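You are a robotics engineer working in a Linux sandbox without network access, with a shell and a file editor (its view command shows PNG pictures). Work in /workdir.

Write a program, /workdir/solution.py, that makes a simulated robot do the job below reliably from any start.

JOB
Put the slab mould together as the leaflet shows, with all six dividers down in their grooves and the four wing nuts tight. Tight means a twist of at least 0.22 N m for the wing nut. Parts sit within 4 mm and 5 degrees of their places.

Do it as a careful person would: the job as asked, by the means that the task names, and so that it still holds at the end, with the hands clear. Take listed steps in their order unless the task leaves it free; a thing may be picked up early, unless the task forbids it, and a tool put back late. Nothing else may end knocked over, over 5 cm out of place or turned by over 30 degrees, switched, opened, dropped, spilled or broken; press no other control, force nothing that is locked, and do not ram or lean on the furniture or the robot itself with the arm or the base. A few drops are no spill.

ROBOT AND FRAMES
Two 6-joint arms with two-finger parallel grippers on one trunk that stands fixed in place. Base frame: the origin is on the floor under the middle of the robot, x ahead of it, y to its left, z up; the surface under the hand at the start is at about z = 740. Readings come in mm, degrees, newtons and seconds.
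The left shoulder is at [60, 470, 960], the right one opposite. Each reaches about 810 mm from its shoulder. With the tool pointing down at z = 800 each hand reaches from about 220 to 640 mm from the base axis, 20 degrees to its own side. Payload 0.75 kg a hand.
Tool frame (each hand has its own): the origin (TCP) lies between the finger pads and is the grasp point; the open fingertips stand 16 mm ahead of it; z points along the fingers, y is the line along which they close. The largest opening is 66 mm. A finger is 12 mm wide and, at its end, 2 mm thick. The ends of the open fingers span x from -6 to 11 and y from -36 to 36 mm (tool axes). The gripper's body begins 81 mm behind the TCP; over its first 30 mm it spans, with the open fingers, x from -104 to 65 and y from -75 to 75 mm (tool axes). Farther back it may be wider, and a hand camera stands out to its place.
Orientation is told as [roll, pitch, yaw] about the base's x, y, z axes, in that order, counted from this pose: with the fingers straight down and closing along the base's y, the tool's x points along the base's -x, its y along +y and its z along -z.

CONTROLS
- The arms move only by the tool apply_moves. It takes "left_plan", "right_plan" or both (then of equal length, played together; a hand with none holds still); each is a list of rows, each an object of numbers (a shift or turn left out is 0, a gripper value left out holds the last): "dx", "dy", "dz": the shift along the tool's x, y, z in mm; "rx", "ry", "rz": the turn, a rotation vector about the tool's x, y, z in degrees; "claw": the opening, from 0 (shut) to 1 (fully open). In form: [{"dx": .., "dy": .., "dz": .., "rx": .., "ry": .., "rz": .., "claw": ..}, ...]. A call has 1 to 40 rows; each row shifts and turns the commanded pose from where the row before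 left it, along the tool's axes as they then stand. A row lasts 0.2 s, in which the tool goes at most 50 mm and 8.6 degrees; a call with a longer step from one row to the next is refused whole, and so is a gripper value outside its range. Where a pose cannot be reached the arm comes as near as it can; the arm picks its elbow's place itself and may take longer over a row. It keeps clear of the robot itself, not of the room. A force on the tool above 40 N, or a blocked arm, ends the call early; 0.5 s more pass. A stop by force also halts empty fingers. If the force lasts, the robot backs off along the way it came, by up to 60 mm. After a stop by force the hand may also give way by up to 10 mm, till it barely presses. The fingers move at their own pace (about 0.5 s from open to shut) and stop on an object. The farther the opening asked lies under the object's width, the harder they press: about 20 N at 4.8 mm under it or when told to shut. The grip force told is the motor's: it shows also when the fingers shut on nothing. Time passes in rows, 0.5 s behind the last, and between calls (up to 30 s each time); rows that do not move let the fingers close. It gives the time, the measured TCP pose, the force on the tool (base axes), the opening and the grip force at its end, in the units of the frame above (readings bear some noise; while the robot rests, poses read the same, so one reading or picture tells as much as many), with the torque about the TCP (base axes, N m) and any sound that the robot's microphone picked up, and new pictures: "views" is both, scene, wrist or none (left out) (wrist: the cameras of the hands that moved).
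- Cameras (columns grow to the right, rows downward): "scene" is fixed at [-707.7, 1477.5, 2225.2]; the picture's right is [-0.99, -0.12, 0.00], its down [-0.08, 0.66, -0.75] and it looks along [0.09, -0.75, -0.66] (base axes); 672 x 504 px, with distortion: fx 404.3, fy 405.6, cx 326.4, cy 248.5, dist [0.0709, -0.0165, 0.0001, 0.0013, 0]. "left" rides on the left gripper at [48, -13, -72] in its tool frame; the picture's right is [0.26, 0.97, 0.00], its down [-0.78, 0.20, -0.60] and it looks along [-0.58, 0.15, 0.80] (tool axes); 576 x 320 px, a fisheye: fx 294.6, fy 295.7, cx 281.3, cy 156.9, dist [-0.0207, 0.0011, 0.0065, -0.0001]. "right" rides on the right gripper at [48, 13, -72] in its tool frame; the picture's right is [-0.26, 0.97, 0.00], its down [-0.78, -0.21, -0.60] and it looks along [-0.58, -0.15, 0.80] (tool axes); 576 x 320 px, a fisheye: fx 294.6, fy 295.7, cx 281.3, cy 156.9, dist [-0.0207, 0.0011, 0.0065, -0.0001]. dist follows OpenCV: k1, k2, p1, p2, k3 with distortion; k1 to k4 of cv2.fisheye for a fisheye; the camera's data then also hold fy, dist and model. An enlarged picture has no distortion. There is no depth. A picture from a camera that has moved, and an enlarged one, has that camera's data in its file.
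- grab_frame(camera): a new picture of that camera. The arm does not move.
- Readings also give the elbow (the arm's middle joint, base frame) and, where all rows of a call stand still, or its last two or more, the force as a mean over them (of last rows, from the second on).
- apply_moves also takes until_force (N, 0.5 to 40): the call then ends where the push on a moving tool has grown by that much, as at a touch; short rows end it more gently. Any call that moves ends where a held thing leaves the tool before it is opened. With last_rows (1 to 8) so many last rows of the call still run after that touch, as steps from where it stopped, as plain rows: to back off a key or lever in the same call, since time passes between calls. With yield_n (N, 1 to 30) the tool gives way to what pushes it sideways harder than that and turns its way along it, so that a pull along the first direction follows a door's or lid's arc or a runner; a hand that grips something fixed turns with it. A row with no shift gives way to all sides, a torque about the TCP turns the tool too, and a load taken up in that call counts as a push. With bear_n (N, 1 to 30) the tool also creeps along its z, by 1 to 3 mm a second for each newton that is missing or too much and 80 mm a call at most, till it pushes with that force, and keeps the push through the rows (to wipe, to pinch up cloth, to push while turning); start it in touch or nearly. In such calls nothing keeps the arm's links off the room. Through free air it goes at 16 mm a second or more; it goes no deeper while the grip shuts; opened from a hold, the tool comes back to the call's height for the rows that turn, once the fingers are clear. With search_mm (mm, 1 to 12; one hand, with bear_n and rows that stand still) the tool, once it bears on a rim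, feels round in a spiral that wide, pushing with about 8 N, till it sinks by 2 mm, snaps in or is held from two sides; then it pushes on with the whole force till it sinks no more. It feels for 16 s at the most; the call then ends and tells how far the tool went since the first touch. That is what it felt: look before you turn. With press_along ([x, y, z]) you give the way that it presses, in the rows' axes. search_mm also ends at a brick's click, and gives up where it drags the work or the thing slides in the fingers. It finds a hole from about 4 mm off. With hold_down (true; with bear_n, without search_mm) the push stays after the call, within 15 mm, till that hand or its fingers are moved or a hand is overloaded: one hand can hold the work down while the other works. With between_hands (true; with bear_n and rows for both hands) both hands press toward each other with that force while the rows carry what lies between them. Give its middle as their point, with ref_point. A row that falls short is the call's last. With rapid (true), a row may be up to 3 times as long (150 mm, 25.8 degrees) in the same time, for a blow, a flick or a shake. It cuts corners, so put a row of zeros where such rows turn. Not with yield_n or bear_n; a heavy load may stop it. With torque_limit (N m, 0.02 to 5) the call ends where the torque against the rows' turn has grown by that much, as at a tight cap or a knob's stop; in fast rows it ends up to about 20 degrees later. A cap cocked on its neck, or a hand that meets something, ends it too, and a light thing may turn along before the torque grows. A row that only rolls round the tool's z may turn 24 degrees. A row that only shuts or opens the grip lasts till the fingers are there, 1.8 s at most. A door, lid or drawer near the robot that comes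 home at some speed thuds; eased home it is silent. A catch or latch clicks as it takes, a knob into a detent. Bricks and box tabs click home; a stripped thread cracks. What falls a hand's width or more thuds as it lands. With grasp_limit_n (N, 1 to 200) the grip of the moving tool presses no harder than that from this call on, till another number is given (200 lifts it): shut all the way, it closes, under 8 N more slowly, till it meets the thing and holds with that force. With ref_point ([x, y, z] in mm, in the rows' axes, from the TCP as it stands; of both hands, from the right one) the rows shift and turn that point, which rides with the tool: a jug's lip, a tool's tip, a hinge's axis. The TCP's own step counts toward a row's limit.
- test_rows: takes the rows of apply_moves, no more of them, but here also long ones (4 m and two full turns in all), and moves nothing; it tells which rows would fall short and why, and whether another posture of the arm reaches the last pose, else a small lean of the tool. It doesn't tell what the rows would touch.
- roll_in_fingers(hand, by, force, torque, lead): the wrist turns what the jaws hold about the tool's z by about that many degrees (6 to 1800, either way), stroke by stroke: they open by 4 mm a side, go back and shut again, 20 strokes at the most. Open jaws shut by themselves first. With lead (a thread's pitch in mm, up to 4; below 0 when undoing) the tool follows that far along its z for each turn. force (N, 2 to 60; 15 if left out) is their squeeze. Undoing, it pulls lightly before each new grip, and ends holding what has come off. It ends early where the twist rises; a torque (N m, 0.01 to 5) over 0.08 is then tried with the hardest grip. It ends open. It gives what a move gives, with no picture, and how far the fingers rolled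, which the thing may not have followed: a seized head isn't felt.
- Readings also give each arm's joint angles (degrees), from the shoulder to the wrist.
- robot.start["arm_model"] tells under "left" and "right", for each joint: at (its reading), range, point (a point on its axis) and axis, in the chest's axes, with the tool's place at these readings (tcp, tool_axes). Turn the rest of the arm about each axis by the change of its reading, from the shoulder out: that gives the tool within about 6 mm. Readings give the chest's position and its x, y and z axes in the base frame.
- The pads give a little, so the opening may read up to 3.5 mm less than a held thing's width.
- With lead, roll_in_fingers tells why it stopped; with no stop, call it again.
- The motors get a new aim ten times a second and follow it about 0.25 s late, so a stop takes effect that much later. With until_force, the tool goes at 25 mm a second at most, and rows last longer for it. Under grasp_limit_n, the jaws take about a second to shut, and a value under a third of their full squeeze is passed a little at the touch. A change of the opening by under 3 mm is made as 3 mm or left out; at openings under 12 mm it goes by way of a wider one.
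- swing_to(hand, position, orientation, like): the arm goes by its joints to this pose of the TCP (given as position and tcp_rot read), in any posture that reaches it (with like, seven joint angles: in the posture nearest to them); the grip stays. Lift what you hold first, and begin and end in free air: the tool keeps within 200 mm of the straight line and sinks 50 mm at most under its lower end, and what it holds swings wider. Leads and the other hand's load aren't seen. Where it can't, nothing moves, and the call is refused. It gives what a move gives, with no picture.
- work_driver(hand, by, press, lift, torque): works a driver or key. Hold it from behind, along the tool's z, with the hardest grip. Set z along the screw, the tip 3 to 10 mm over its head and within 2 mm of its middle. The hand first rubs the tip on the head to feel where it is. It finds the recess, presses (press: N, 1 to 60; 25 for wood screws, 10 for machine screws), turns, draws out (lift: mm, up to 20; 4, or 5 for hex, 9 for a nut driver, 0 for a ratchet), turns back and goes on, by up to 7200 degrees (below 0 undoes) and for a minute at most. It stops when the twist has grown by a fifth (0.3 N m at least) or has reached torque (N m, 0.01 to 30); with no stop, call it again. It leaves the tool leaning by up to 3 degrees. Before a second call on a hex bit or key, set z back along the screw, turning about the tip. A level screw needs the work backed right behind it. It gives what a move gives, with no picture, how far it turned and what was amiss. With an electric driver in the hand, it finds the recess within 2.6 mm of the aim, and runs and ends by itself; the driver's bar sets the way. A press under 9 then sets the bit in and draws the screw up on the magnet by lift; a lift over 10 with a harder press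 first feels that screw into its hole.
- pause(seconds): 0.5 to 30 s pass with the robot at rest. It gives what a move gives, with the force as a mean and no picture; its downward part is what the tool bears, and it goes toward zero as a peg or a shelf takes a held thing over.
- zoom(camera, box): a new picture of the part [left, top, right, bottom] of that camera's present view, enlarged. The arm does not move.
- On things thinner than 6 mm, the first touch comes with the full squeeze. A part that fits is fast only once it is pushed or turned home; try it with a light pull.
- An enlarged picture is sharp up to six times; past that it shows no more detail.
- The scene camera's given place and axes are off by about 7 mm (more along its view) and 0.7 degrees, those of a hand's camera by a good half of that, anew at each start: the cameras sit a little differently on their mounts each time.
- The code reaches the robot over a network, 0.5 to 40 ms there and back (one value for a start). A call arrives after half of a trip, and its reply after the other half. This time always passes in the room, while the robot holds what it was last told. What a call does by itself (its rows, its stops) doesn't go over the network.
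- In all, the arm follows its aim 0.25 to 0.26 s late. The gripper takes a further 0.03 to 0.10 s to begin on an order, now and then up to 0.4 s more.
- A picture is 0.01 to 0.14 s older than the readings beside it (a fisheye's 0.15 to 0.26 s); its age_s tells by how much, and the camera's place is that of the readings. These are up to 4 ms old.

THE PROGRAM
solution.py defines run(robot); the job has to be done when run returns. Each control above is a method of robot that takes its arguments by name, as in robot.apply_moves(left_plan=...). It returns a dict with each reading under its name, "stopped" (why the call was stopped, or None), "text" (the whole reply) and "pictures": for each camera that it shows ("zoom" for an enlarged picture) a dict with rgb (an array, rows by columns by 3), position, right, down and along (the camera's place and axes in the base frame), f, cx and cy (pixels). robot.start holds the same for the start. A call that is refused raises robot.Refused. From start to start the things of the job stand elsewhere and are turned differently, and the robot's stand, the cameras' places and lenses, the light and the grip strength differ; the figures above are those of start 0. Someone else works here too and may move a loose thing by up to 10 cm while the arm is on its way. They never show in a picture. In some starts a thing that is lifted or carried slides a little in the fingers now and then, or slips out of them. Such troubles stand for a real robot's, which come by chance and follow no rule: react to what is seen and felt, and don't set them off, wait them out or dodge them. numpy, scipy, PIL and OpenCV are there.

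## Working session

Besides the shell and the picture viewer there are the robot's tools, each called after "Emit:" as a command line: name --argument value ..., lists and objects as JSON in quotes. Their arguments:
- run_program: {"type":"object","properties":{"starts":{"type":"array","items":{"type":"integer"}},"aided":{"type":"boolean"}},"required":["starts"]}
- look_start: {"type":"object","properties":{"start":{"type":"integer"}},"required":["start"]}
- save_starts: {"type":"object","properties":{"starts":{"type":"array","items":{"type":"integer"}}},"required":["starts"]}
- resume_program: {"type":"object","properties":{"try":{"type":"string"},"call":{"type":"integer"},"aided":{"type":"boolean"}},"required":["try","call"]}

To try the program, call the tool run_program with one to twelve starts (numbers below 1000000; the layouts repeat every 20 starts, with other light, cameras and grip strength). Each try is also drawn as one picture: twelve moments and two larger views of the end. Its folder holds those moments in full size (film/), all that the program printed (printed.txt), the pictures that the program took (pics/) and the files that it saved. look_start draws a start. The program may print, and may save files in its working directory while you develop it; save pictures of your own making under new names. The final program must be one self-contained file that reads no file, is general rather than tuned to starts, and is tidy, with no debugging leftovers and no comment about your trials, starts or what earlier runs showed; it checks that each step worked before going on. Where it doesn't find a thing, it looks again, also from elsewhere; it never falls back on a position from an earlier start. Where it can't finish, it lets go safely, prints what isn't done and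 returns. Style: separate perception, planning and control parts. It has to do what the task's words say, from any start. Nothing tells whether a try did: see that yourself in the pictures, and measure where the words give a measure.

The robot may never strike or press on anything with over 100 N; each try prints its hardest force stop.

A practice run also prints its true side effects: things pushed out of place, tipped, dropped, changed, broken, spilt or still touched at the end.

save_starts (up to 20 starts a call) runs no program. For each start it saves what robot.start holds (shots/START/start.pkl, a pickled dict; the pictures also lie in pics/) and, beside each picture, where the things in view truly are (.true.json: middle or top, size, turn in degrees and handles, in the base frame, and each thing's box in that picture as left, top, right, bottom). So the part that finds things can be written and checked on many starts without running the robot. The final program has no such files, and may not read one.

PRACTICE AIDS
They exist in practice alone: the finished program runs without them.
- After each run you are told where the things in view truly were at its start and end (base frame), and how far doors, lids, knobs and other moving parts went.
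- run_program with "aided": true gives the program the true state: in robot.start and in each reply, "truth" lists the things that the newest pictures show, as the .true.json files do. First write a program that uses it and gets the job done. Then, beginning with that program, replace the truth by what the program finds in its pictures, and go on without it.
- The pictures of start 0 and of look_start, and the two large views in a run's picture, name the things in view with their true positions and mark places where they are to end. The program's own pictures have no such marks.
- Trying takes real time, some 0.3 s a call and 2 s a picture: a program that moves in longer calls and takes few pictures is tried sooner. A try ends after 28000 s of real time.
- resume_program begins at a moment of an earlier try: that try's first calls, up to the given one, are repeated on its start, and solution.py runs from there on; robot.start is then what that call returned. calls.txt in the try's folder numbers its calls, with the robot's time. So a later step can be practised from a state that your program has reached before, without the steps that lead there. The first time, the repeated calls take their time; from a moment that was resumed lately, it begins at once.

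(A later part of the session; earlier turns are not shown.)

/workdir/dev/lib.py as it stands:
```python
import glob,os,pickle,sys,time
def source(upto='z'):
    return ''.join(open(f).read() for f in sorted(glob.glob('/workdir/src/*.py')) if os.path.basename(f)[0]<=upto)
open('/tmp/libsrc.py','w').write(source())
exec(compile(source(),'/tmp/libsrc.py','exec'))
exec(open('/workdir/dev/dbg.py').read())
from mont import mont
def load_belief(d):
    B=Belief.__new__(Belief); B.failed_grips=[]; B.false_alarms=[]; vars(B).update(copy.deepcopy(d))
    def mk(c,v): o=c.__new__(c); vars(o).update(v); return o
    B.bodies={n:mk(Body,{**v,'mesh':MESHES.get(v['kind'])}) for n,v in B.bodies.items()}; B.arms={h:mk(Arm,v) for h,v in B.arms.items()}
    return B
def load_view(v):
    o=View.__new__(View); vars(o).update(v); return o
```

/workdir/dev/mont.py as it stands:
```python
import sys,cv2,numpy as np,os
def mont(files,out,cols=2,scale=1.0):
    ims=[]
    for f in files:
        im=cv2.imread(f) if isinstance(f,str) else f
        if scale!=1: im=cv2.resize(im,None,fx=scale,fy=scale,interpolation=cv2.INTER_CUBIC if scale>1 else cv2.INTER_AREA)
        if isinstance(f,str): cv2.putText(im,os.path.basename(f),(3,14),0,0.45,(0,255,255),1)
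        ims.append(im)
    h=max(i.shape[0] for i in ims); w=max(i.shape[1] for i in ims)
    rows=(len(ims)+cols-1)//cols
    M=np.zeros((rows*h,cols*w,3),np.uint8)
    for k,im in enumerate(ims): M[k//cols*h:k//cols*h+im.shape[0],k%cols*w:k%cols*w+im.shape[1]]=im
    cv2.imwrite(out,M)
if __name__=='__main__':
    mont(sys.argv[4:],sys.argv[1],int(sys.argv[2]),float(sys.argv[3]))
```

```bash
cd /workdir; cat src/a_common.py src/g_nuts.py src/k_plan.py
```

```text
"""Assemble the slab mould with two arms.

The file has five parts: geometry (poses, meshes, the arms), perception (a joint
estimate of the things and of the arms' errors, fed by edges in the pictures),
planning (grips, reach, clearance), control (moves and skills) and the job.
Lengths are in mm and angles in degrees throughout.
"""
import copy
import itertools

import cv2
import numpy as np
from scipy import ndimage
from scipy.spatial.transform import Rotation

# ----------------------------------------------------------------------------
# Geometry: poses
# ----------------------------------------------------------------------------

HANDS = ("left", "right")
OTHER = {"left": "right", "right": "left"}
RAD = np.pi / 180
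UP = np.array([0.0, 0.0, 1.0])


def shift(x=0.0, y=0.0, z=0.0):
    T = np.eye(4)
    T[:3, 3] = x, y, z
    return T


def _turn(i, j, angle):
    T = np.eye(4)
    T[i, i] = T[j, j] = np.cos(angle * RAD)
    T[j, i] = np.sin(angle * RAD)
    T[i, j] = -T[j, i]
    return T


def rot_x(angle):
    return _turn(1, 2, angle)


def rot_y(angle):
    return _turn(2, 0, angle)


def rot_z(angle):
    return _turn(0, 1, angle)


def inv(T):
    out = np.eye(4)
    out[:3, :3] = T[:3, :3].T
    out[:3, 3] = -T[:3, :3].T @ T[:3, 3]
    return out


def to_pose(v):
    """The pose for a shift and a rotation vector."""
    T = shift(*v[:3])
    T[:3, :3] = cv2.Rodrigues(np.asarray(v[3:], float) * RAD)[0]
    return T


def to_vector(T):
    return np.r_[T[:3, 3], Rotation.from_matrix(T[:3, :3]).as_rotvec(degrees=True)]


def apply(T, points):
    return np.asarray(points, float) @ T[:3, :3].T + T[:3, 3]


def blend(A, B, share):
    """The pose that lies this share of the way from A to B."""
    return A @ to_pose(to_vector(inv(A) @ B) * share)


def turn_about(point, vector):
    """The rotation by a rotation vector about a point."""
    return shift(*point) @ to_pose(np.r_[0, 0, 0, vector]) @ shift(*-np.asarray(point))


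def adjoint(T):
    """Maps a small motion in the frame T to a twist about the world's origin."""
    R, t = T[:3, :3], T[:3, 3]
    A = np.zeros((6, 6))
    A[:3, :3] = R
    A[:3, 3:] = np.cross(t, R.T).T * RAD
    A[3:, 3:] = R * RAD
    return A


def norm(v):
    return np.linalg.norm(v, axis=-1)


def unit(v):
    v = np.asarray(v, float)
    return v / (norm(v)[..., None] + 1e-12)


def wrap(angle, period=360.0):
    return (angle + period / 2) % period - period / 2


def yaw_of(T):
    return np.arctan2(T[1, 0], T[0, 0]) / RAD


def bearing(start, end):
    return np.arctan2(end[1] - start[1], end[0] - start[0]) / RAD


def angle_between(a, b):
    return np.arccos(np.clip(unit(a) @ unit(b), -1, 1)) / RAD


def tilt_of(T):
    return angle_between(T[:3, 2], UP)


def planar(x, y, z, yaw):
    return shift(x, y, z) @ rot_z(yaw)


# ----------------------------------------------------------------------------
# Perception: finding nuts, upright or fallen
# ----------------------------------------------------------------------------

LEVELS = TABLE_Z + np.array([0.0, HOLDER_FLOOR, BASE_SIZE[2], MOULD_TOP])
NUT_PIECES = [np.array([(x, y, z) for x, y in circle(0, 0, HUB_RADIUS) for z in (0, HUB_HEIGHT)])] + [
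    np.array([(sign * x, y * WING_THICKNESS / 2, z) for x, z in WING for y in (-1, 1)]) for sign in (-1, 1)]
NUT_POINTS = np.concatenate(NUT_PIECES)


def nuts_of(belief):
    return [name for name in belief.visible() if belief.bodies[name].kind == "nut"]


def middle_of(belief, name):
    return apply(belief.pose(name), belief.bodies[name].mesh.centre)


def floor_heights(belief, points):
    """The height of what lies under each of these points, nuts and hands aside."""
    placed = [(belief.bodies[name].mesh, belief.pose(name)) for name in belief.visible()
              if belief.carrier(name) is None and belief.bodies[name].kind != "nut"]
    top = np.r_[np.mean(points, 0)[:2], 2e4]
    rays = unit(np.asarray(points) - top)
    return np.maximum(top[2] + cast(top, rays, placed)[0] * rays[:, 2], TABLE_Z)


def nut_likeness(tone):
    """High where a tone is dark and not that of wood."""
    return 0.8 * tone[..., 2] - tone[..., 0]


def dark_spots(belief, view):
    """Points on the sight lines to dark grey patches of a nut's size, each with its contrast."""
    plan = Plan(belief, view, TABLE_Z + 18, 2.0)
    bright, blue, valid = plan.tones[..., 0], plan.tones[..., 2], np.float32(plan.valid)
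    like = ramp(bright, -0.1, -0.55) * ramp(blue, -0.5, -0.28) * ramp(blue, 0.3, 0.15) * valid
    x, y = np.meshgrid(*[np.arange(-18, 19) * plan.pitch] * 2)
    radius, sector = np.hypot(x, y), (np.arctan2(y, x) / RAD + 180) // 45 % 8

    def mean(mask, unseen):
        kernel = np.float32(mask / mask.sum())
        seen = cv2.filter2D(valid, -1, kernel)
        return np.where(seen > 0.6, cv2.filter2D(like, -1, kernel) / np.maximum(seen, 0.6), unseen)

    core = mean(radius < 11, -9)
    around = np.sort([mean((radius > 26) & (radius < 35) & (sector == k), 0) for k in range(8)], 0)[-3]
    score = (core - around) * (plan.points[..., 0] > belief.front - 10)
    labels, count = ndimage.label((score == ndimage.maximum_filter(score, 19)) & (score > 0.35))
    return [(score[peak], plan.points[peak]) for peak in ndimage.maximum_position(score, labels, range(1, count + 1))]


def behind_known_nut(belief, view, spot):
    eye = belief.pose(view.camera)[:3, 3]
    return any(norm(np.cross(middle_of(belief, name) - eye, unit(spot - eye))) < 17 for name in nuts_of(belief))


def resting_poses():
    """The ways that a nut rests on a floor, with its middle over the origin, and how sure each is."""
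    upright, loose = (1.5, 1.5, 0.3, 0.3, 0.3, 6), (3, 3, 3, 9, 9, 12)
    for yaw in range(0, 180, 15):
        yield rot_z(yaw), upright
        yield planar(0, 0, 2 * NUT_MIDDLE[2], yaw) @ rot_x(180), loose
    for yaw, (tilt, roll) in itertools.product(range(0, 360, 15), ((90, -22), (90, 0), (90, 22), (115, 0))):
        yield planar(0, 0, HUB_RADIUS, yaw) @ rot_x(tilt) @ rot_z(roll) @ shift(*-NUT_MIDDLE), loose


def nut_guesses(belief, view, spot):
    """Poses (score, pose, spread) of a nut near a sight line, scored by how well its outline shows."""
    camera = belief.pose(view.camera)
    eye, back = camera[:3, 3], inv(camera)
    scale = min(1.6 * norm(spot - eye) / view.focal[0], 1)
    like = cv2.resize(nut_likeness(view.tones), None, fx=scale, fy=scale, interpolation=cv2.INTER_AREA)

    def slopes(image):
        return np.dstack(np.gradient(cv2.GaussianBlur(image, (0, 0), 1.2)))

    seen = slopes(like)
    seen = np.pad(seen / (norm(seen)[..., None] + 0.04), ((70, 70), (70, 70), (0, 0)))
    for level in LEVELS:
        point = eye + (spot - eye) * (level + 11 - eye[2]) / (spot[2] - eye[2])
        if np.abs(floor_heights(belief, [(*xy, level) for xy in circle(*point[:2], 9, 8)]) - level).min() > 2:
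            continue
        centre = np.round(view.project(apply(back, point)) * scale).astype(int)
        window = seen[max(centre[1], 0):centre[1] + 141, max(centre[0], 0):centre[0] + 141]
        if window.shape[:2] != (141, 141):
            continue
        moves = [view.project(apply(back, point + d)) - view.project(apply(back, point)) for d in np.eye(3)[:2]]
        for rest, spread in resting_poses():
            T, mask = shift(*point[:2], level) @ rest, np.zeros((95, 95), np.uint8)
            for piece in NUT_PIECES:
                pixels = (view.project(apply(back @ T, piece)) + 0.5) * scale - 0.5 - centre + 47
                cv2.fillConvexPoly(mask, cv2.convexHull(np.int32(pixels * 16)), 255, cv2.LINE_AA, 4)
            outline = slopes(np.float32(mask))
            _, score, _, where = cv2.minMaxLoc(cv2.matchTemplate(window, outline, cv2.TM_CCORR))
            offset = np.linalg.solve(np.transpose(moves) * scale, np.subtract(where, 23))
            yield score / norm(outline).sum(), shift(*offset) @ T, spread


def nut_candidates(belief, view, target):
    """Points on the sight lines to what may be nuts around a target, the likeliest first."""
    rated = [(contrast, max((guess[0] for guess in nut_guesses(belief, view, spot)), default=0), spot)
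             for contrast, spot in dark_spots(belief, view)
             if norm((spot - target)[:2]) < 230 and not behind_known_nut(belief, view, spot)]
    return [spot for _, outline, spot in sorted(rated, key=lambda r: -r[0] - 3 * r[1]) if outline > 0.42]


def find_nut(belief, view, spot, name):
    """Search an enlarged view for a nut near a point: the best fit, on a copy of the belief, or None."""
    trials, tried = [], []
    for score, T, spread in sorted(nut_guesses(belief, view, spot), key=lambda guess: -guess[0]):
        if len(tried) == 6 or score < 0.3:
            break
        if any(angle_between(T[:3, 2], U[:3, 2]) < 20 and abs(T[:3, 0] @ U[:3, 0]) > 0.95 and norm((T - U)[:3, 3]) < 7
               for U in tried):
            continue
        tried.append(T)
        twin = belief.copy()
        twin.put_as_seen(name, "nut", T, view.camera, np.zeros(6))
        twin.loosen(name, spread, NUT_MIDDLE)
        fit = Fit(twin, [view], [name])
        count, share = showing(fit, [name])
        if count > 30 and share > 0.55:
            trials.append((share - 0.003 * fit.surprise + 0.05 * (tilt_of(T) < 1), fit))
    return max(trials, key=lambda trial: trial[0], default=(0, None))[1]
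# ----------------------------------------------------------------------------
# Planning: reach, clearance and routes
# ----------------------------------------------------------------------------

STRETCH_LIMIT = 598.0
ROBOT_FRONT, ROBOT_TOP = 186.0, 835.0
STEEP, SLANT, FLAT = range(-28, 25, 4), (0, -8, 8, -16, 16, 24), (32, 40, 48)


def box_points(low, high, pitch):
    """Points over the faces of a box."""
    grid = np.array(list(itertools.product(*(np.linspace(a, b, int((b - a) / pitch) + 2) for a, b in zip(low, high)))))
    return grid[(np.isclose(grid, low) | np.isclose(grid, high)).any(1)]


def finger_points():
    sections, points = np.array(FINGER)[::-1], []
    for z in (17.0, 12, 6, 0, -7, -14, -21, -28, -38, -48, -58):
        x0, x1, y0, y1 = (np.interp(z, sections[:, 0], column) for column in sections[:, 1:].T)
        points += [(x, y, z) for x in np.linspace(x0, x1, 3 if z > -20 else 4) for y in (y0, y1)]
    return np.array(points)


FINGER_POINTS = finger_points()
PALM_POINTS = np.concatenate([box_points(*np.transpose(box), 26) for box in PALM])
HAND_BOXES = np.array(PALM + [((-17, 17), (-35, 35), (-28, 16)), ((-28, 33), (-42, 42), (-76, -28))], float)


def hand_points(gap):
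    finger = FINGER_POINTS + (0, gap / 2, 0)
    return np.r_[finger, finger * (1, -1, 1), PALM_POINTS]


def box_distance(beyond):
    """The signed distance from a box, given how far a point lies beyond its faces along each axis."""
    return norm(np.maximum(beyond, 0)) + np.minimum(beyond.max(-1), 0)


def body_points(mesh, pitch=16):
    return np.concatenate([box_points(low, high, pitch) for low, high in mesh.solids])


class Room:
    """What stands in the way, as boxes."""

    def __init__(self, belief, leave=()):
        names = [name for name in belief.visible() if name not in leave and belief.carrier(name) is None]
        placed = [(inv(belief.pose(name)), box) for name in names for box in belief.bodies[name].mesh.solids]
        placed = placed or [(shift(z=-TABLE_Z), np.array([(200, -600, 0), (800, 600, 2 * STUD_TOP)]))]
        self.turns = np.array([T[:3, :3] for T, _ in placed])
        self.shifts = np.array([T[:3, 3] - box.mean(0) for T, box in placed])
        self.halves = np.array([(box[1] - box[0]) / 2 for _, box in placed])
        self.centres = -np.einsum("nji,nj->ni", self.turns, self.shifts)
        self.tops = self.centres[:, 2] + (np.abs(self.turns[:, :, 2]) * self.halves).sum(1)
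        self.back = belief.back

    def clearance(self, points):
        """The least distance from these points to anything; below zero inside it."""
        x, z = points[:, 0], points[:, 2]
        least = min(np.maximum(x - ROBOT_FRONT, z - ROBOT_TOP).min(), (self.back + 0.4 * (z - TABLE_Z) - x).min(),
                    z.min() - TABLE_Z, 40.0)
        points = points[z < self.tops.max() + 40]
        if len(points):
            near = norm(np.maximum(np.abs(self.centres - (points.min(0) + points.max(0)) / 2)
                                   - np.ptp(points, axis=0) / 2, 0)) < norm(self.halves) + 40
            if near.any():
                local = points @ self.turns[near].transpose(0, 2, 1) + self.shifts[near, None]
                least = min(least, box_distance(np.abs(local) - self.halves[near, None]).min())
        return least


def ease(belief, hand, T):
    """How well a pose lies within the arm's reach and ranges (mm or degrees); below zero outside."""
    arm = belief.arms[hand]
    spare = STRETCH_LIMIT - arm.stretch(T)
    if spare < 0:
        return spare
    q = belief.readings_for(hand, T)
    return min(spare, 2 * (np.minimum(q - arm.low, arm.high - q).min() - 4), 2 * (q[4] - 12), 2 * (60 - q[1]) + 10)


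def raised(T, rise):
    """A tool's pose drawn back upward, square to the line along which its fingers close."""
    return shift(*rise * unit(UP - T[2, 1] * T[:3, 1])) @ T


def pulled_in(arm, T, limit=601.0):
    """The pose itself, or the nearest one at that height with the wrist within reach."""
    wrist = T[:3, 3] - arm.tool * T[:3, 2] - arm.shoulder
    allowed = np.sqrt(max(limit ** 2 - wrist[2] ** 2, 0))
    return shift(*-unit(wrist[:2]) * max(norm(wrist[:2]) - allowed, 0)) @ T


def route(belief, hand, start, end, points, floor):
    """Readings from start to the pose end that keep the hand's points above the height floor on the way."""
    arm = belief.arms[hand]

    def lifted(T, share=1.0):
        return pulled_in(arm, shift(z=share * max(floor - apply(T, points)[:, 2].min(), 0)) @ T)

    begin = arm.forward(belief.true_joints(hand, start))
    ends = [arm.inverse(lifted(T)) for T in (begin, end)]
    poses = [lifted(begin, share) for share in (0.33, 0.67)]
    poses += [lifted(arm.forward(q)) for q in np.linspace(*ends, int(np.abs(ends[1] - ends[0]).max() / 5) + 2)]
    poses += [lifted(end, share) for share in (0.67, 0.33, 0)]
    return unwound([start] + [belief.readings_for(hand, T) for T in poses])


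def low_route(belief, hand, start, end, points):
    """Readings that lead straight from start to the pose end, as low as the things on the way allow; or None."""
    arm, room = belief.arms[hand], Room(belief)
    ends = belief.true_joints(hand, start), arm.inverse(end)
    first = arm.forward(ends[0])
    count = int(max(np.abs(ends[1] - ends[0]).max() / 5, norm((end - first)[:3, 3]) / 12)) + 2
    poses, lifts = np.array([arm.forward(q) for q in np.linspace(*ends, count)]), []
    poses[:, :3, 3] = np.linspace(first[:3, 3], end[:3, 3], count)
    for T in poses:
        placed = apply(T, points)
        lifts.append(next((lift for lift in range(0, 120, 6) if room.clearance(placed + lift * UP) > 16), 120))
    poses = [shift(z=lift) @ T for lift, T in zip(ndimage.maximum_filter1d(lifts, 5), poses)]
    if min(ease(belief, hand, T) for T in poses) < -5:
        return None
    path = unwound([start] + [belief.readings_for(hand, T) for T in (*poses, end)])
    return path if np.abs(np.diff(path, axis=0)).max() < 20 else None


def unwound(path):
    path = np.array(path)
    path[:, 5] = np.unwrap(path[:, 5], period=360)
    return path


def viewpoint(belief, hand, target, ways):
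    """A pose from which a hand's camera sees a point, in the first way (heading, leans, distance) that serves."""
    for heading, leans, distance in ways:
        spot = apply(belief.bodies[hand + " camera"].local, distance * unit((0, -0.1, 1)))
        T = max((tool_pose(target, heading, lean) @ shift(*-spot) for lean in leans),
                key=lambda T: min(ease(belief, hand, T), 20, apply(T, PALM_POINTS)[:, 0].min() - 150))
        if ease(belief, hand, T) > 0:
            break
    return T


def hands_apart(first, second, gap=30.0):
    """The least distance between two hands at these poses."""
    points, least = hand_points(gap), np.inf
    for T in (inv(first) @ second, inv(second) @ first):
        beyond = np.abs(apply(T, points)[:, None] - HAND_BOXES.mean(2)) - np.ptp(HAND_BOXES, axis=2) / 2
        least = min(least, box_distance(beyond).min())
    return least


def arm_balls(belief, hand, q, load):
    """Balls (x, y, z, radius) that cover the forearm, the hand and points on what it holds."""
    frames = belief.arms[hand].frames(belief.true_joints(hand, q))
    forearm = np.linspace(frames[2][:3, 3], frames[3][:3, 3], 4)
    return np.r_[np.c_[forearm, np.full(4, 50)], [(*apply(frames[5], (-15, 0, -110)), 105), (*frames[5][:3, 3], 45)],
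                 np.c_[apply(frames[5], load), np.full(len(load), 20)]]


def balls_apart(first, second):
    return (norm(first[:, None, :3] - second[:, :3]) - first[:, None, 3] - second[:, 3]).min()
```

```bash
cd /workdir; grep -v "   fit" runs/034_start217/trace.txt | awk -F'[# ]' '$2>=520 && $2<=570' | cut -c1-260; ls runs/034_start217 | grep -E "^o08[0-3]" | head -30
```

```text
#521 sight True nut #2 [386.6 422.6 759.5] tilt 90 yaw 52 roll 16  in tool [-22.5   0.7  41.9] gap 54.1
#525 stayed 1.1 [3.8, -0.2, 2.5]
#526 sight True nut #2 [386.6 422.7 759.4] tilt 90 yaw 52 roll 16  in tool [ 5.2 -0.7 12.8] gap 54.1
#529 sight True nut #2 [385.5 420.9 781.9] tilt 90 yaw -129 roll -16  in tool [ 5.4  0.3 13.1] gap 38.8
#529 set down [381. 429. 751.] tilt 6 lean 44
#532 sight True nut #2 [382.1 430.  795.3] tilt 7 yaw 146 roll -3  in tool [ 5.3  0.3 13.1] gap 38.8
#538 spot [381. 428. 763.] nut #2 [382.5 429.1 761.9] tilt 0 yaw 144 roll 0 
#538 right_nut True nut #2
#538 CHECKPOINT  ['standing the nuts up'] t 808.9
#538 == take left nut #0 hub askew 0 lean 1
#541 sight True nut #0 [389.3 319.8 761.8] tilt 1 yaw 3 roll -1  in tool [-5.6  2.5 51.2] gap 37.7
#547 stayed 8.2 [3.1, -2.8, 1.3]
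#548 PRINT wing nut 1: the left hand met something on its way down
#548 CHECKPOINT trouble ['standing the nuts up'] t 824.3
#549 == take left nut #0 hub askew 0 lean 1
#552 sight True nut #0 [388.8 319.2 762. ] tilt 1 yaw 3 roll -1  in tool [-1.5 -0.9 52.2] gap 37.7
#556 stayed 8.8 [-5.9, 2.4, 6.1]
#557 PRINT wing nut 1: the left hand met something on its way down
#557 CHECKPOINT trouble ['standing the nuts up'] t 840.1
#558 == take left nut #1 hub askew 0 lean 1
#561 sight False nut #1 [386.  367.  761.7] tilt 1 yaw 5 roll -1  in tool [-0.7 -0.5 55.4] gap 37.7
#562 spot [386. 367. 762.] None
#562 PRINT wing nut 1: the nut #1 is not where it was
#562 CHECKPOINT trouble ['standing the nuts up'] t 849.5
#563 == take left nut #3 hub askew 0 lean 0
#566 sight True nut #3 [328.8 363.5 762.1] tilt 0 yaw 4 roll -0  in tool [-0.4  2.2 52.4] gap 37.7
o0806_0.jpg
o0807_0.jpg
o0809_0.jpg
o0810_0.jpg
o0820_0.jpg
o0821_0.jpg
o0830_0.jpg
o0831_0.jpg
```

```bash
cd /workdir; grep -v "   fit" runs/034_start217/trace.txt | awk -F'[# ]' '$2>=800 && $2<=850' | cut -c1-260; cat dev/logs.py; cat dev/build.py
```

```text
#803 tighten True 0.53 -82 gap 16.3 [ 0.5  1.3 20.1]
#807 sight h 0.7 turn -84 off [ 4.6 -2.1 57.5] nut #2 [269.8 199.4 820.6] tilt 0 yaw -103 roll 0 
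#807 down [-0.1  0.1  0.7] nut #2 [269.8 199.4 820.6] tilt 0 yaw -103 roll 0 
#807 CHECKPOINT  ['wing nut 2'] t 1248.1
#807 == take left nut #0 hub askew 0 lean 1
#810 sight True nut #0 [389.3 319.3 762.2] tilt 1 yaw 3 roll -1  in tool [-4.6 -3.2 52.1] gap 38.1
#816 stayed 7.7 [1.4, -1.4, 2.2]
#817 PRINT wing nut 3: the left hand met something on its way down
#817 CHECKPOINT trouble ['wing nut 2'] t 1262.6
#818 == take left nut #0 hub askew 0 lean 1
#821 sight True nut #0 [389.  318.8 762.2] tilt 1 yaw 3 roll -1  in tool [-1.6 -2.1 52. ] gap 38.1
#826 stayed 7.7 [-0.2, 0.6, 3.9]
#827 PRINT wing nut 3: the left hand met something on its way down
#827 CHECKPOINT trouble ['wing nut 2'] t 1279.5
#828 == take left nut #0 hub askew 0 lean 1
#831 sight True nut #0 [389.3 319.1 762.2] tilt 1 yaw 3 roll -1  in tool [ 0.3  0.7 53.8] gap 38.1
#836 stayed 6.7 [1.3, -3.9, 4.1]
#837 PRINT wing nut 3: the left hand met something on its way down
#837 CHECKPOINT trouble ['wing nut 2'] t 1296.5
#838 == take left nut #0 hub askew 0 lean 1
#841 sight True nut #0 [389.1 318.7 762.1] tilt 1 yaw 3 roll -1  in tool [-0.9 -1.4 53. ] gap 38.1
#844 stayed 7.6 [-1.4, 0.3, 7.4]
#845 PRINT wing nut 3: the left hand met something on its way down
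#845 CHECKPOINT trouble ['wing nut 2'] t 1311.7
#846 == take left nut #0 hub askew 0 lean 1
#849 sight True nut #0 [389.4 319.  762.1] tilt 1 yaw 3 roll -1  in tool [-1.9  0.5 52.4] gap 38.1
import sys; sys.path.insert(0,'/workdir/dev')
from lib import *
def load(run):
    log=pickle.load(open(glob.glob(f'/workdir/runs/{run}*/log.pkl')[0],'rb'))
    return log
def unpack(rep):
    rep=dict(rep); rep['pictures']={k:{**p,'rgb':cv2.imdecode(p['rgb'],1)} for k,p in rep['pictures'].items()}; return rep
def aims(log):
    st=log[0][2]; arms={h:Arm(st,h) for h in HANDS}; aim={h:read_pose(st,h) for h in HANDS}
    for n,(name,kw,rep) in enumerate(log):
        if isinstance(rep,str): continue
        if name=='swing_to':
            h=kw['hand']; aim[h]=read_pose({h+'_position':kw['position'],h+'_tcp_rot':kw['orientation']},h)
        if name=='apply_moves':
            for h in HANDS:
                if h+'_plan' in kw:
                    tr=[]
                    for r in kw[h+'_plan']:
                        aim[h]=aim[h]@to_pose([r.get(k,0) for k in ROW_KEYS]); tr.append(arms[h].inverse(aim[h]))
                    yield n,h,arms[h],tr,arms[h].read(rep),rep
                    if rep['stopped']: aim[h]=read_pose(rep,h)
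def survey(s):
    log=pickle.load(open(f'/workdir/runs/{"012" if s<10 else "013"}_start{s}/log.pkl','rb'))
    th={}
    for n,kw,r in log:
        for t in r.get('truth',[]): th[(t['name'],tuple(t['centre']))]=t
    return unpack(log[0][2]),[(kw['camera'],{**log[i-1][2],**unpack(r)}) for i,(n,kw,r) in enumerate(log) if n=='grab_frame'],list(th.values())
def snaps(s):
    st,P,th=survey(s); out=[]
    for (B,rgb,h),(h,r) in zip(pickle.load(open(f'/tmp/snap{s}.pkl','rb')),P):
        for b in B.bodies.values(): b.mesh=MESHES.get(b.kind)
        out.append((B,View(r['pictures'][h],h)))
    return out,th
def views(run,ck,lo=0,hi=1e9):
    log=load(run); out=[]
    B0=load_belief(pickle.load(open(glob.glob(f'/workdir/runs/{run}*/ck{ck}.pkl')[0],'rb'))[0]); last=log[0][2]
    for i,(n,kw,r) in enumerate(log):
        if isinstance(r,str): continue
        if 'left_position' in r: last=r
        if n in('grab_frame','zoom') and lo<=i<=hi:
            B=B0.copy(); B.follow(last); p=unpack(r)['pictures']; out.append((i,B,View(p.get('zoom') or p[kw['camera']],kw['camera'])))
    return out
def job_at(path):
    b,H,J,n=pickle.load(open(glob.glob('/workdir/runs/'+path)[0],'rb')); job=Job.__new__(Job); job.vain_searches=0; vars(job).update(J); job.belief=load_belief(b); return job
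import sys,glob
src='\n\n'.join(open(f).read().strip('\n')+'\n' for f in sorted(glob.glob('/workdir/src/*.py')))
if sys.argv[1:]!=['final']:
    src+='\n\n'+open('/workdir/dev/dbg.py').read()+open('/workdir/dev/harness.py').read()
    for a in sys.argv[1:]: src+=(open(a).read() if a.endswith('.py') else a)+'\n'
compile(src,'solution.py','exec')
open('/workdir/solution.py','w').write(src); print(len(src.split('\n')),'lines')
```

```bash
cd /workdir; python3 dev/mont.py /tmp/m1.jpg 2 1 runs/034_start217/o0809_0.jpg runs/034_start217/o0810_0.jpg runs/034_start217/o0820_0.jpg runs/034_start217/o0821_0.jpg; ls runs/034_start217 | grep -E "^o05[4-6]"; cat dev/dbg.py | head -120; cat dev/harness.py
```

```text
o0540_0.jpg
o0541_0.jpg
o0551_0.jpg
o0552_0.jpg
o0560_0.jpg
o0565_0.jpg
o0566_0.jpg
np.set_printoptions(suppress=True,precision=2,linewidth=170)
def overlay(belief,view,scale=2,gamma=1.0,sought=None,spacing=3):
    meshes={n:belief.bodies[n].mesh for n in belief.visible()}
    frames={n:belief.frame(n) for n in [*meshes,view.camera]}
    e=Edges(view,frames,meshes,set(meshes if sought is None else sought),spacing)
    im=view.rgb[...,::-1].astype('f4')*min(6,max(1,130/view.level))
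    im=cv2.resize((255*(np.clip(im,0,255)/255)**gamma).astype('u1'),None,fx=scale,fy=scale,interpolation=cv2.INTER_CUBIC)
    if len(e.pixels):
        o,s=e.peaks(4,2); m=pull(o,s,np.zeros(len(o)),1.5*np.hypot(.8,e.blur))[2]
        for p,k in zip(e.pixels,m):
            x,y=np.round((p+.5)*scale-.5).astype(int); im[y:y+2-(scale<1.5),x:x+2-(scale<1.5)]=(0,200,0) if k>.25 else (0,0,255)
    return im
def truth_of(folder):
    import json
    th={}
    for f in glob.glob(folder+'/pics/*.true.json'):
        for t in json.load(open(f))['things']: th[(t['name'],tuple(t['centre']))]=t
    return list(th.values())
def seed_from_truth(b,things,spread=(1,1,0,0,0,.6)):
    get=lambda n:[t for t in things if t['name']==n]
    t=get('slab mould base')[0]; b.put('base','base',None,planar(*t['centre'][:2],TABLE_Z,t['yaw']),spread)
    s=sorted(get('mould side'),key=lambda t:t['centre'][1])[0]
    b.put('wall holder','wall holder',None,planar(*s['centre'][:2],TABLE_Z,s['yaw'])@shift(0,-20,0),spread)
    s=sorted(get('long divider'),key=lambda t:t['centre'][1])[0]
    b.put('divider holder','divider holder',None,planar(*s['centre'][:2],TABLE_Z,s['yaw'])@shift(0,-60,0),spread)
    for holder,slots in (('wall holder',WALL_SLOTS),('divider holder',DIVIDER_SLOTS)):
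        for i,(k,x,y) in enumerate(slots): b.put(f'{k} {i}',k,holder,shift(x,y,HOLDER_FLOOR),(.5,.5,0,.5,0,.2))
def ortho(belief,view,T,xs,ys,res):
    X,Y=np.meshgrid(np.arange(xs[0],xs[1],res),np.arange(ys[1],ys[0],-res))
    px=view.project(apply(inv(belief.pose(view.camera))@T,np.stack([X,Y,0*X],-1)))
    im=cv2.remap(view.rgb[...,::-1],px.astype('f4'),None,cv2.INTER_CUBIC)
    st=10 if res>.09 else 5
    for x in range(int(np.ceil(xs[0]/st))*st,int(xs[1]),st):
        u=int(round((x-xs[0])/res)); cv2.line(im,(u,0),(u,6),(0,0,255),1)
        if x%(2*st)==0: cv2.putText(im,str(x),(u-10,18),0,.35,(0,0,255),1)
    for y in range(int(np.ceil(ys[0]/st))*st,int(ys[1]),st):
        v=int(round((ys[1]-y)/res)); cv2.line(im,(0,v),(6,v),(0,0,255),1)
        if y%(2*st)==0: cv2.putText(im,str(y),(8,v+4),0,.35,(0,0,255),1)
    return im

# ---- DEV HARNESS ----
import pickle, time, traceback, os, builtins, sys, glob
np.set_printoptions(suppress=True,precision=2,linewidth=200)
TRACE=open('trace.txt','w')
def tr(*a): builtins.print(f'#{REC.n}',*a,file=TRACE,flush=True)
def print(*a): builtins.print(f'#{REC.n}',*a); tr('PRINT',*a)
class Rec:
    def __init__(s,robot):
        s._r=robot; s.start=robot.start; s.Refused=robot.Refused; s.log=[('start',{},s.pack(robot.start))]; s.n=0; s.pics=0; s.truth=[]
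    def pack(s,rep):
        rep=dict(rep); rep['pictures']={k:{**p,'rgb':cv2.imencode('.jpg',np.ascontiguousarray(p['rgb']),[1,97])[1]} for k,p in rep.get('pictures',{}).items()}
        return rep
    def __getattr__(s,name):
        def f(**kw):
            try: rep=getattr(s._r,name)(**kw)
            except s._r.Refused as e:
                tr('REFUSED',name,e); s.n+=1; s.log.append((name,kw,str(e))); raise
            s.n+=1; s.log.append((name,kw,s.pack(rep))); s.pics+=len(rep.get('pictures',{}))
            if rep.get('truth'): s.truth=rep['truth']
            ex=[x for x in rep['text'].split('\n') if not x.startswith(('left_','right_','time_s','chest','pictures','truth','stops so far')) and 'joints allow' not in x]
            if (ex or rep.get('stopped')) and name not in('zoom','grab_frame'): tr(f'!! {name}:',ex)
            return rep
        return f
    def save(s): pickle.dump(s.log,open('log.pkl','wb'))
def dump_belief(B):
    d=dict(vars(B)); d['bodies']={n:{k:v for k,v in vars(b).items() if k!='mesh'} for n,b in B.bodies.items()}; d['arms']={h:vars(a) for h,a in B.arms.items()}
    return copy.deepcopy(d)
def load_belief(d):
    B=Belief.__new__(Belief); B.failed_grips=[]; B.false_alarms=[]; vars(B).update(copy.deepcopy(d))
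    def mk(c,v): o=c.__new__(c); vars(o).update(v); return o
    B.bodies={n:mk(Body,{**v,'mesh':MESHES.get(v['kind'])}) for n,v in B.bodies.items()}; B.arms={h:mk(Arm,v) for h,v in B.arms.items()}
    return B
def checkpoint(job,tag=''):
    H=dict(vars(job.hands)); [H.pop(k) for k in('robot','belief')]; H['lens']={h:vars(v) for h,v in H['lens'].items()}; H['reply']={k:v for k,v in H['reply'].items() if k!='pictures'}
    pickle.dump((dump_belief(job.belief),H,{k:(list(v) if k=='done' else v) for k,v in vars(job).items() if k not in('belief','hands')},REC.n),open(f'ck{REC.n}.pkl','wb')); tr('CHECKPOINT',tag,job.done[-1:], 't',job.hands.reply['time_s'])
def restore(path,robot):
    b,H,J,n=pickle.load(open(path,'rb')); job=Job.__new__(Job); job.vain_searches=0; vars(job).update(J); job.done=[{'the survey':'survey'}.get(x,x) for x in job.done]; job.belief=load_belief(b)
    job.hands=Hands.__new__(Hands); vars(job.hands).update(H,robot=robot,belief=job.belief)
    for h,v in H['lens'].items(): o=View.__new__(View); vars(o).update(v); job.hands.lens[h]=o
    if robot is not None: robot.n=n
    return job
class Done(list):
    def append(s,x): list.append(s,x); JOB.done=list(s); checkpoint(JOB); JOB.done=s
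_commit=Fit.commit
def _dbg_commit(self):
    _commit(self)
    if 'REC' in globals():
        tr('   fit',' '.join(f'{n}:{c}/{sh:.2f}' for n,(c,sh) in sorted(self.seen.items()) if c>9 and 'finger' not in n),f'z2 {self.surprise:.0f}')
        if globals().get('DRAW',True):
            for i,e in enumerate(self.edges):
                v=e.view; cv2.imwrite(f'o{REC.n:04d}_{i}.jpg',overlay(self.belief,v,1.5 if v.dist is not None else 1),[1,85])
Fit.commit=_dbg_commit
def traced(owner,name,after=None,before=None):
    g=globals(); f=g[name] if owner is None else getattr(owner,name)
    def w(*a,**k):
        if before: before(*a,**k)
        r=f(*a,**k)
        if after: after(r,*a,**k)
        return r
    if owner is None: g[name]=w
    else: setattr(owner,name,w)
def true_near(kind,p):
    c=[t for t in REC.truth if kind in t['name']]
    if not c: return ''
    t=min(c,key=lambda t:norm(np.array(t['centre'])-p)); return f"true-est {(np.array(t['centre'])-p).round(1)} yaw {t['yaw']} tilt {t['tilt']}"
def _chk(r,s,*a,**k):
    B=s.belief; G=inv(B.bodies[s.name].local)
    tr('check ends',r.ravel().round(1),'lag',s.hands.lag(s.hand).round(1),'pad',apply(G,PAD).round(1),'lean',round(np.degrees(np.arcsin(G[0,2])),1),'gap',B.gap[s.hand],true_near(s.kind,apply(B.pose(s.name),(0,0,25))),round(yaw_of(B.pose(s.name)),1))
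traced(Seating,'check',_chk)
traced(Seating,'peck',before=lambda s,a:tr('peck',a,s.ends().ravel().round(1)))
traced(Seating,'sweep',before=lambda s,e:tr('sweep'))
traced(Seating,'lower',lambda r,s:tr('lowered',r))
traced(Seating,'release',lambda r,s:tr('released',s.name,s.ends().ravel().round(1)))
def _grip(g): return f"{apply(g,PAD).round()} {'faces' if pinched(g)==FACES else 'EDGES'} {g[:3,2].round(2)}"
def _plate(B,n):
    T=B.pose(n); return f"{n} {middle_of(B,n).round(1)} yaw {yaw_of(T):.0f} pitch {-np.arcsin(T[2,0])/RAD:.0f} roll {np.arctan2(T[2,1],T[2,2])/RAD:.0f} tilt {tilt_of(T):.0f} {true_near(B.bodies[n].kind,middle_of(B,n))}"
traced(None,'take_plate',before=lambda H,h,g,n:tr('== carry',n,h,_grip(g),_plate(H.belief,n)))
traced(None,'pass_plate',before=lambda H,n,g,m:tr('pass',n,'held',_grip(inv(H.belief.bodies[n].local)),'to',_grip(g),m[:3,3].round()))
traced(None,'inspect_plate',lambda r,H,n:tr('inspected',r,_plate(H.belief,n)),lambda H,n:tr('found plate',_plate(H.belief,n)))
traced(Job,'search_plate',before=lambda j,n:tr('search plate',_plate(j.belief,n)))
traced(None,'clasp',lambda r,H,h,n:tr('clasp',h,n,'gap',H.belief.gap[h]))
traced(None,'haul',lambda r,H,p,g:tr('hauled to',p[-1].round(),'at',H.belief.pose('base')[:2,3].round(),round(yaw_of(H.belief.pose('base')),1),g))
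traced(Job,'search',lambda r,j,k:tr('found',k,j.belief.pose(k)[:2,3].round(),round(yaw_of(j.belief.pose(k)))))
traced(Job,'survey',lambda r,j:tr('front',j.belief.front,'back',j.belief.back,*[(k,j.belief.pose(k)[:2,3].round(1)) for k in SLOTS]))
def _nut(B,n):
    T=B.pose(n); return f"{n} {middle_of(B,n).round(1)} tilt {tilt_of(T):.0f} yaw {yaw_of(T):.0f} roll {np.arcsin(T[2,0])/RAD:.0f} {true_near('nut',middle_of(B,n))}"
traced(None,'spot_nut',lambda r,H,h,n,s:tr('spot',s.round(),_nut(H.belief,n) if r else None))
traced(None,'sight_nut',lambda r,H,h,n,s,*a:tr('sight',r,_nut(H.belief,n),'in tool',apply(inv(H.belief.pose(h)),middle_of(H.belief,n)).round(1),'gap',H.belief.gap[h]))
traced(None,'take_nut',before=lambda H,h,n,b,g:tr('== take',h,n,b,'askew',round(angle_between(-g[:3,2],UP)),'lean',round(tilt_of(H.belief.pose(n)@g@TOOL_DOWN))))
traced(None,'set_nut_down',before=lambda H,h,n,p:tr('set down',p()[:3,3].round(),'tilt',round(tilt_of(p())),'lean',round(tilt_of(p()@inv(H.belief.bodies[n].local)@TOOL_DOWN))))
traced(Job,'right_nut',lambda r,j,n:tr('right_nut',r,n))
def _off(s): return (s.belief.pose(s.hand)[:3,3]-s.foot()).round(1)
traced(Screwing,'check',lambda r,s,x:tr('on stud',s.offset().round(1),'lag',s.hands.lag(s.hand).round(1)))
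traced(Hands,'shiver',lambda r,H,h,p:tr('shiver lag',H.lag(h).round(1)) if VERBOSE else 0)
traced(Screwing,'sight',lambda r,s:tr('sight h',s.offset()[2].round(1),'turn',round(s.turn()),'off',_off(s),_nut(s.belief,s.name)))
traced(Screwing,'regrip',lambda r,s,l:tr('regrip',r,round(s.turn()),'gap',s.belief.gap[s.hand],_off(s)) if not r or VERBOSE else 0)
traced(Screwing,'stroke',lambda r,s:tr('stroke',r,s.twist(),round(s.turn()),'gap',s.belief.gap[s.hand],_off(s)) if r or VERBOSE else 0)
traced(Screwing,'tighten',lambda r,s:tr('tighten',r,s.twist(),round(s.turn()),'gap',s.belief.gap[s.hand],_off(s)))
traced(Screwing,'run_down',lambda r,s:tr('down',s.offset().round(1),_nut(s.belief,s.name)))
def _rec(j,t):
    if t is not None:
        if not isinstance(t,Trouble): print('BUG',''.join(traceback.format_exception(type(t),t,t.__traceback__))[-700:])
        checkpoint(j,'trouble')
traced(Job,'recover',before=_rec)
def _rev(r,j):
    B=j.belief
    for seat,n in j.filled.items():
        c=np.array([(x*LENGTH[B.bodies[n].kind]/2,0,0) for x in(-1,1)]); tr('review',seat,(np.abs(apply(inv(B.pose('base')@SEATS[seat][1])@B.pose(n),c))-np.abs(c)).ravel().round(1))
traced(Job,'review',_rev)
traced(Hands,'settle',lambda r,H,h,*a,**k:tr('stayed',round(r,1),H.reply[h+'_ft_force']) if r else 0)
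VERBOSE=False
def run(robot):
    global REC,JOB
    REC=Rec(robot); t0=time.time()
    try:
        JOB=restore(glob.glob('/workdir/runs/'+RESUME)[0],REC) if globals().get('RESUME') else Job(REC)
        JOB.done=Done(JOB.done)
        globals().get('experiment',Job.work)(JOB)
    except Exception: print(traceback.format_exc()[-900:])
    finally:
        REC.save(); builtins.print(os.getcwd()[-14:],'calls',REC.n,'pics',REC.pics,'real',round(time.time()-t0),'cpu',round(time.process_time()),'done',len(JOB.done))
```

View /tmp/m1.jpg

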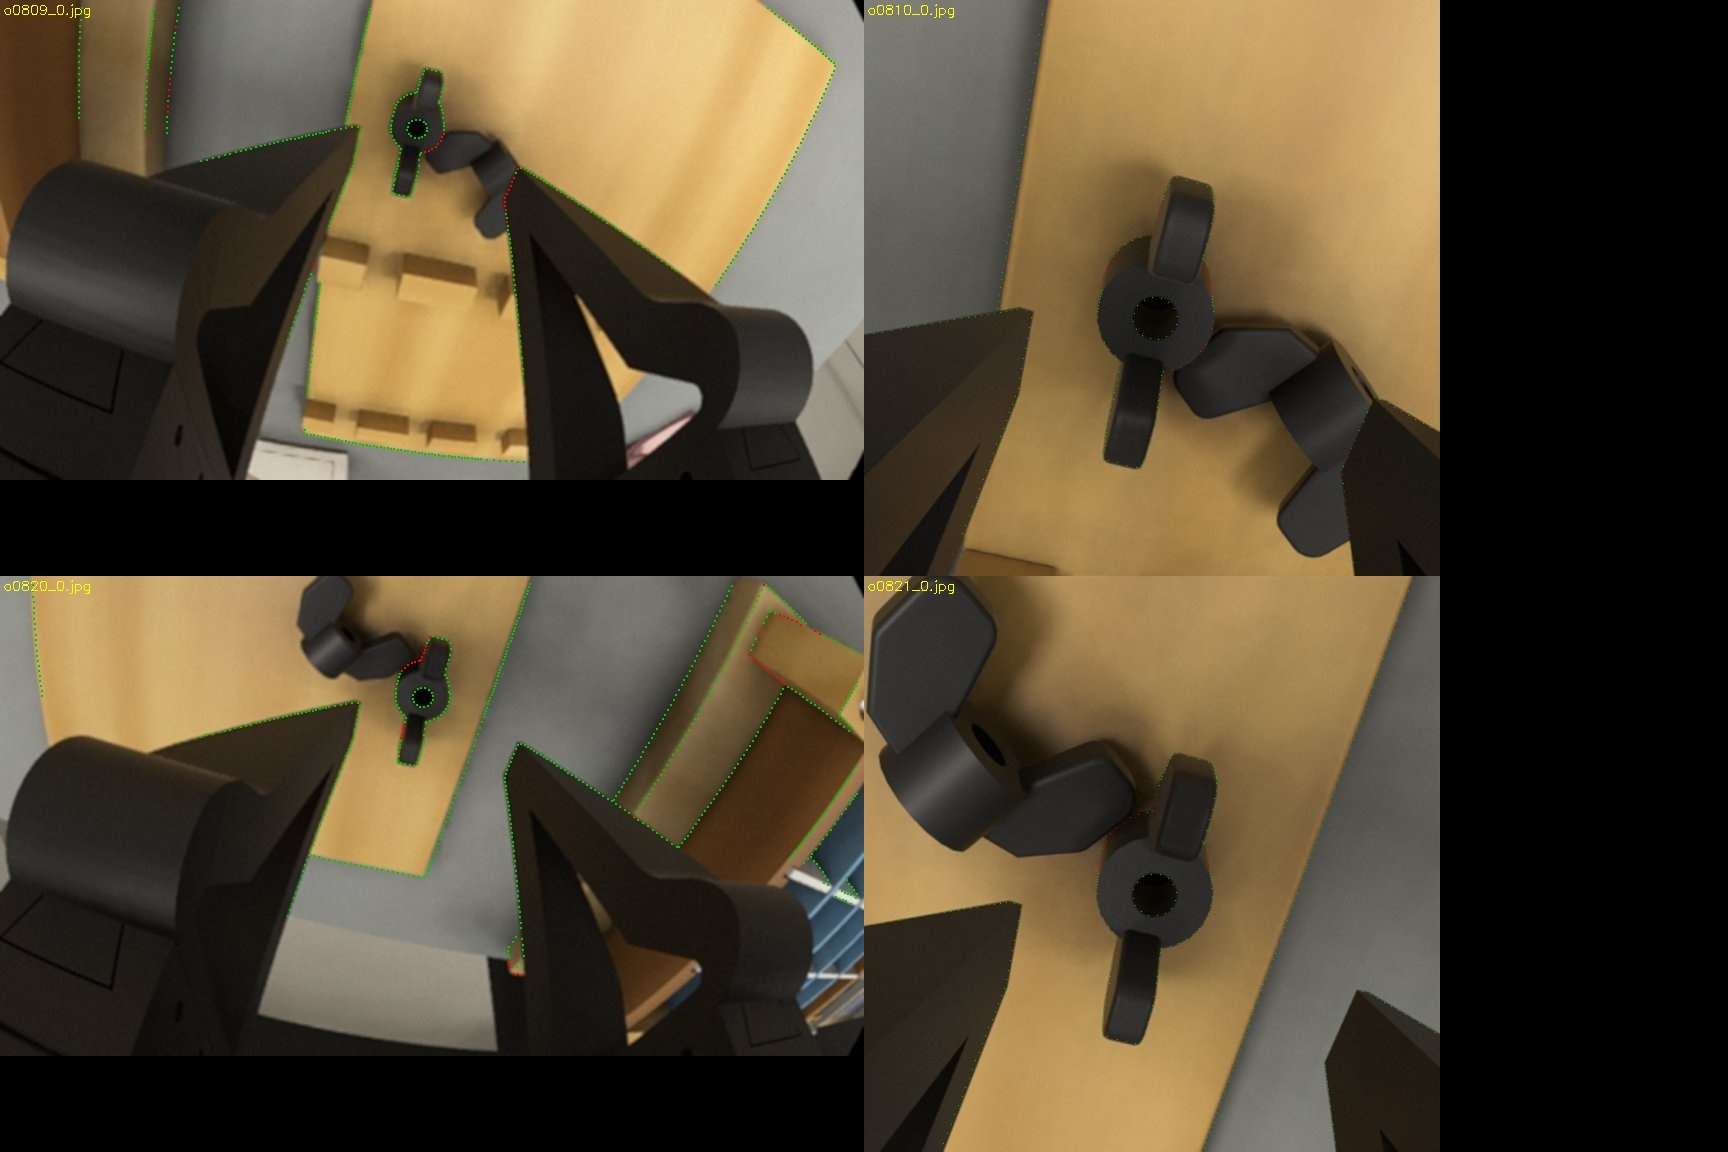

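```bash
cd /workdir; grep -n "discredit\|failed_grips" -r src; sed -n 1,110p src/l_grips.py
```

```text
src/q_plates.py:71:    belief.failed_grips.append(belief.pose(name) @ grip)
src/q_plates.py:80:    belief.failed_grips.pop()
src/l_grips.py:122:def discredit(belief, T):
src/l_grips.py:125:                      for failed in belief.failed_grips)
src/l_grips.py:136:    return np.inf if clear < margins[1] else 0.7 * max(22 - spare, 0) + 2 * max(6 - clear, 0) + discredit(belief, T)
src/l_grips.py:151:            + discredit(belief, T))
src/r_nuts.py:53:    belief.failed_grips.append(belief.pose(name) @ grip)
src/r_nuts.py:62:    belief.failed_grips.pop()
src/d_belief.py:28:        self.failed_grips, self.false_alarms = [], []
# ----------------------------------------------------------------------------
# Planning: where the walls and dividers go and how they are held
# ----------------------------------------------------------------------------

PAD = np.array([3.0, 0.0, 11.0])
OPENING = {"side": 38.0, "end": 30.0, "long": 22.0, "short": 22.0}
GRIP_DEPTHS = {24.0: 0.0, 15.0: 14.0}  # how far under a part's top the pads are, and the cost of that
HOVER, LINE_UP, ENTRY_HOVER = 58.0, 38.0, 24.0
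SEATING_PLACES = {"side": (0, 8, 16), "end": (0, 12, 30, 45), "long": (0, 8, 42, 50), "short": (0, 12, 46)}
PASSING_COST, HAND_SPACING = 30.0, 16.0
FACES, EDGES = 1, 2
ROOMY, TIGHT = (0.0, 2.5), (-4.0, 0.6)  # the least reach to spare and the least clearance

# Each seat: the kind of part, its pose on the base, and the seats whose grooves hold it.
SIDES, ENDS = ("side -", "side +"), ("end -", "end +")
SEATS = {
    "side -": ("side", planar(0, -STUD_V, BASE_SIZE[2], 0), ()),
    "side +": ("side", planar(0, STUD_V, BASE_SIZE[2], 180), ()),
    "end -": ("end", planar(-END_U, 0, BASE_SIZE[2], -90), SIDES),
    "end +": ("end", planar(END_U, 0, BASE_SIZE[2], 90), SIDES),
    **{f"long {k}": ("long", planar(0, v, BASE_SIZE[2], 0), ENDS) for k, v in enumerate((-LONG_V, LONG_V))},
    **{f"short {k}": ("short", planar(u, 0, BASE_SIZE[2], 90), SIDES) for k, u in enumerate(SHORT_U)},
}


def cheapest(options):
    return min(options, key=lambda option: option[0], default=(np.inf, None))


def ranked(options):
    """The options of finite cost, the cheapest first."""
    return sorted((option for option in options if option[0] < np.inf), key=lambda option: option[0])


def seat_pose(belief, seat, filled):
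    """A seat in the world, following the grooves of the walls as they really stand."""
    _, local, walls = SEATS[seat]
    base = belief.pose("base")
    if not walls:
        return base @ local
    misses = []
    for wall in walls:
        nominal = SEATS[wall][1]
        groove = apply(nominal, ((inv(nominal) @ local)[0, 3], 0, HEIGHT))
        misses.append(apply(inv(base @ local) @ belief.pose(filled[wall]) @ inv(nominal), groove))
    middle, span = (misses[0] + misses[1]) / 2, misses[1] - misses[0]
    return base @ local @ planar(middle[0], middle[1], 0, np.arctan(span[1] / span[0]) / RAD)


def seat_turns(kind):
    """A divider fits either way round."""
    return (np.eye(4), rot_z(180)) if kind in ("long", "short") else (np.eye(4),)


def is_seated(belief, name, seat, within=3.0):
    kind = belief.bodies[name].kind
    corners = np.array([(x * LENGTH[kind] / 2, 0, z) for x in (-1, 1) for z in (0, HEIGHT)])
    return any(np.abs(apply(inv(seat @ turn) @ belief.pose(name), corners) - corners).max() < within
               for turn in seat_turns(kind))


def standing_places(belief, kind):
    """The slots and the seats in which a kind of part can stand."""
    return ([belief.pose(holder) @ shift(x, y, HOLDER_FLOOR) for holder, slots in SLOTS.items() for _, x, y in slots]
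            + [belief.pose("base") @ local for part, local, _ in SEATS.values() if part == kind])


def entry_height(kind):
    """How far above its seat a part first meets the studs or grooves."""
    return STUD_TOP - BASE_SIZE[2] if kind == "side" else HEIGHT


def plate_grip(along, heading, lean, depth):
    """The tool's pose in the part's frame, with the pads on its faces."""
    return tool_pose((along, 0, HEIGHT - depth), heading, lean) @ shift(*-PAD)


def pinched(grip):
    """The axis of a part along which a grip closes: FACES or EDGES."""
    return FACES if abs(grip[FACES, 1]) > 0.7 else EDGES


def opening_for(kind, grip):
    return OPENING[kind] if pinched(grip) == FACES else MAX_GAP - 1


def seating_grips(kind):
    """Grips (strain, pose in the part's frame) to seat a part with, the mildest first."""
    places = {sign * x for x in SEATING_PLACES[kind] for sign in (-1, 1)}
    return ranked((0.4 * abs(lean) + 0.012 * lean ** 2 + 0.3 * abs(along) + 0.01 * along ** 2 + GRIP_DEPTHS[depth],
                   plate_grip(along, heading, lean, depth)) for along, heading, lean, depth
                  in itertools.product(sorted(places), (0, 180), range(-32, 37, 4), GRIP_DEPTHS))


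def outward_grips(along, leans, depth):
    """Grips (strain, pose) towards either end of a part and leaning that way."""
    return [(0.4 * lean, plate_grip(side * along, heading, lean * side * (1 if heading else -1), depth))
            for lean in leans for side in (-1, 1) for heading in (0, 180)]


def passing_grips(kind):
    """Grips that leave room for the other hand."""
    along = {"side": 60, "end": 72, "long": 92, "short": 74}[kind]
    return [(strain + cost, grip) for depth, cost in GRIP_DEPTHS.items()
            for strain, grip in outward_grips(along, range(8, 45, 4), depth)]


def salvage_grips(kind):
    """Grips on a fallen part: across its edges, or on its faces from an end."""
    places = {"side": (0, 35, 50), "end": (0, 15, 50), "long": (0, 46, 92), "short": (0, 12, 50, 70)}[kind]
```

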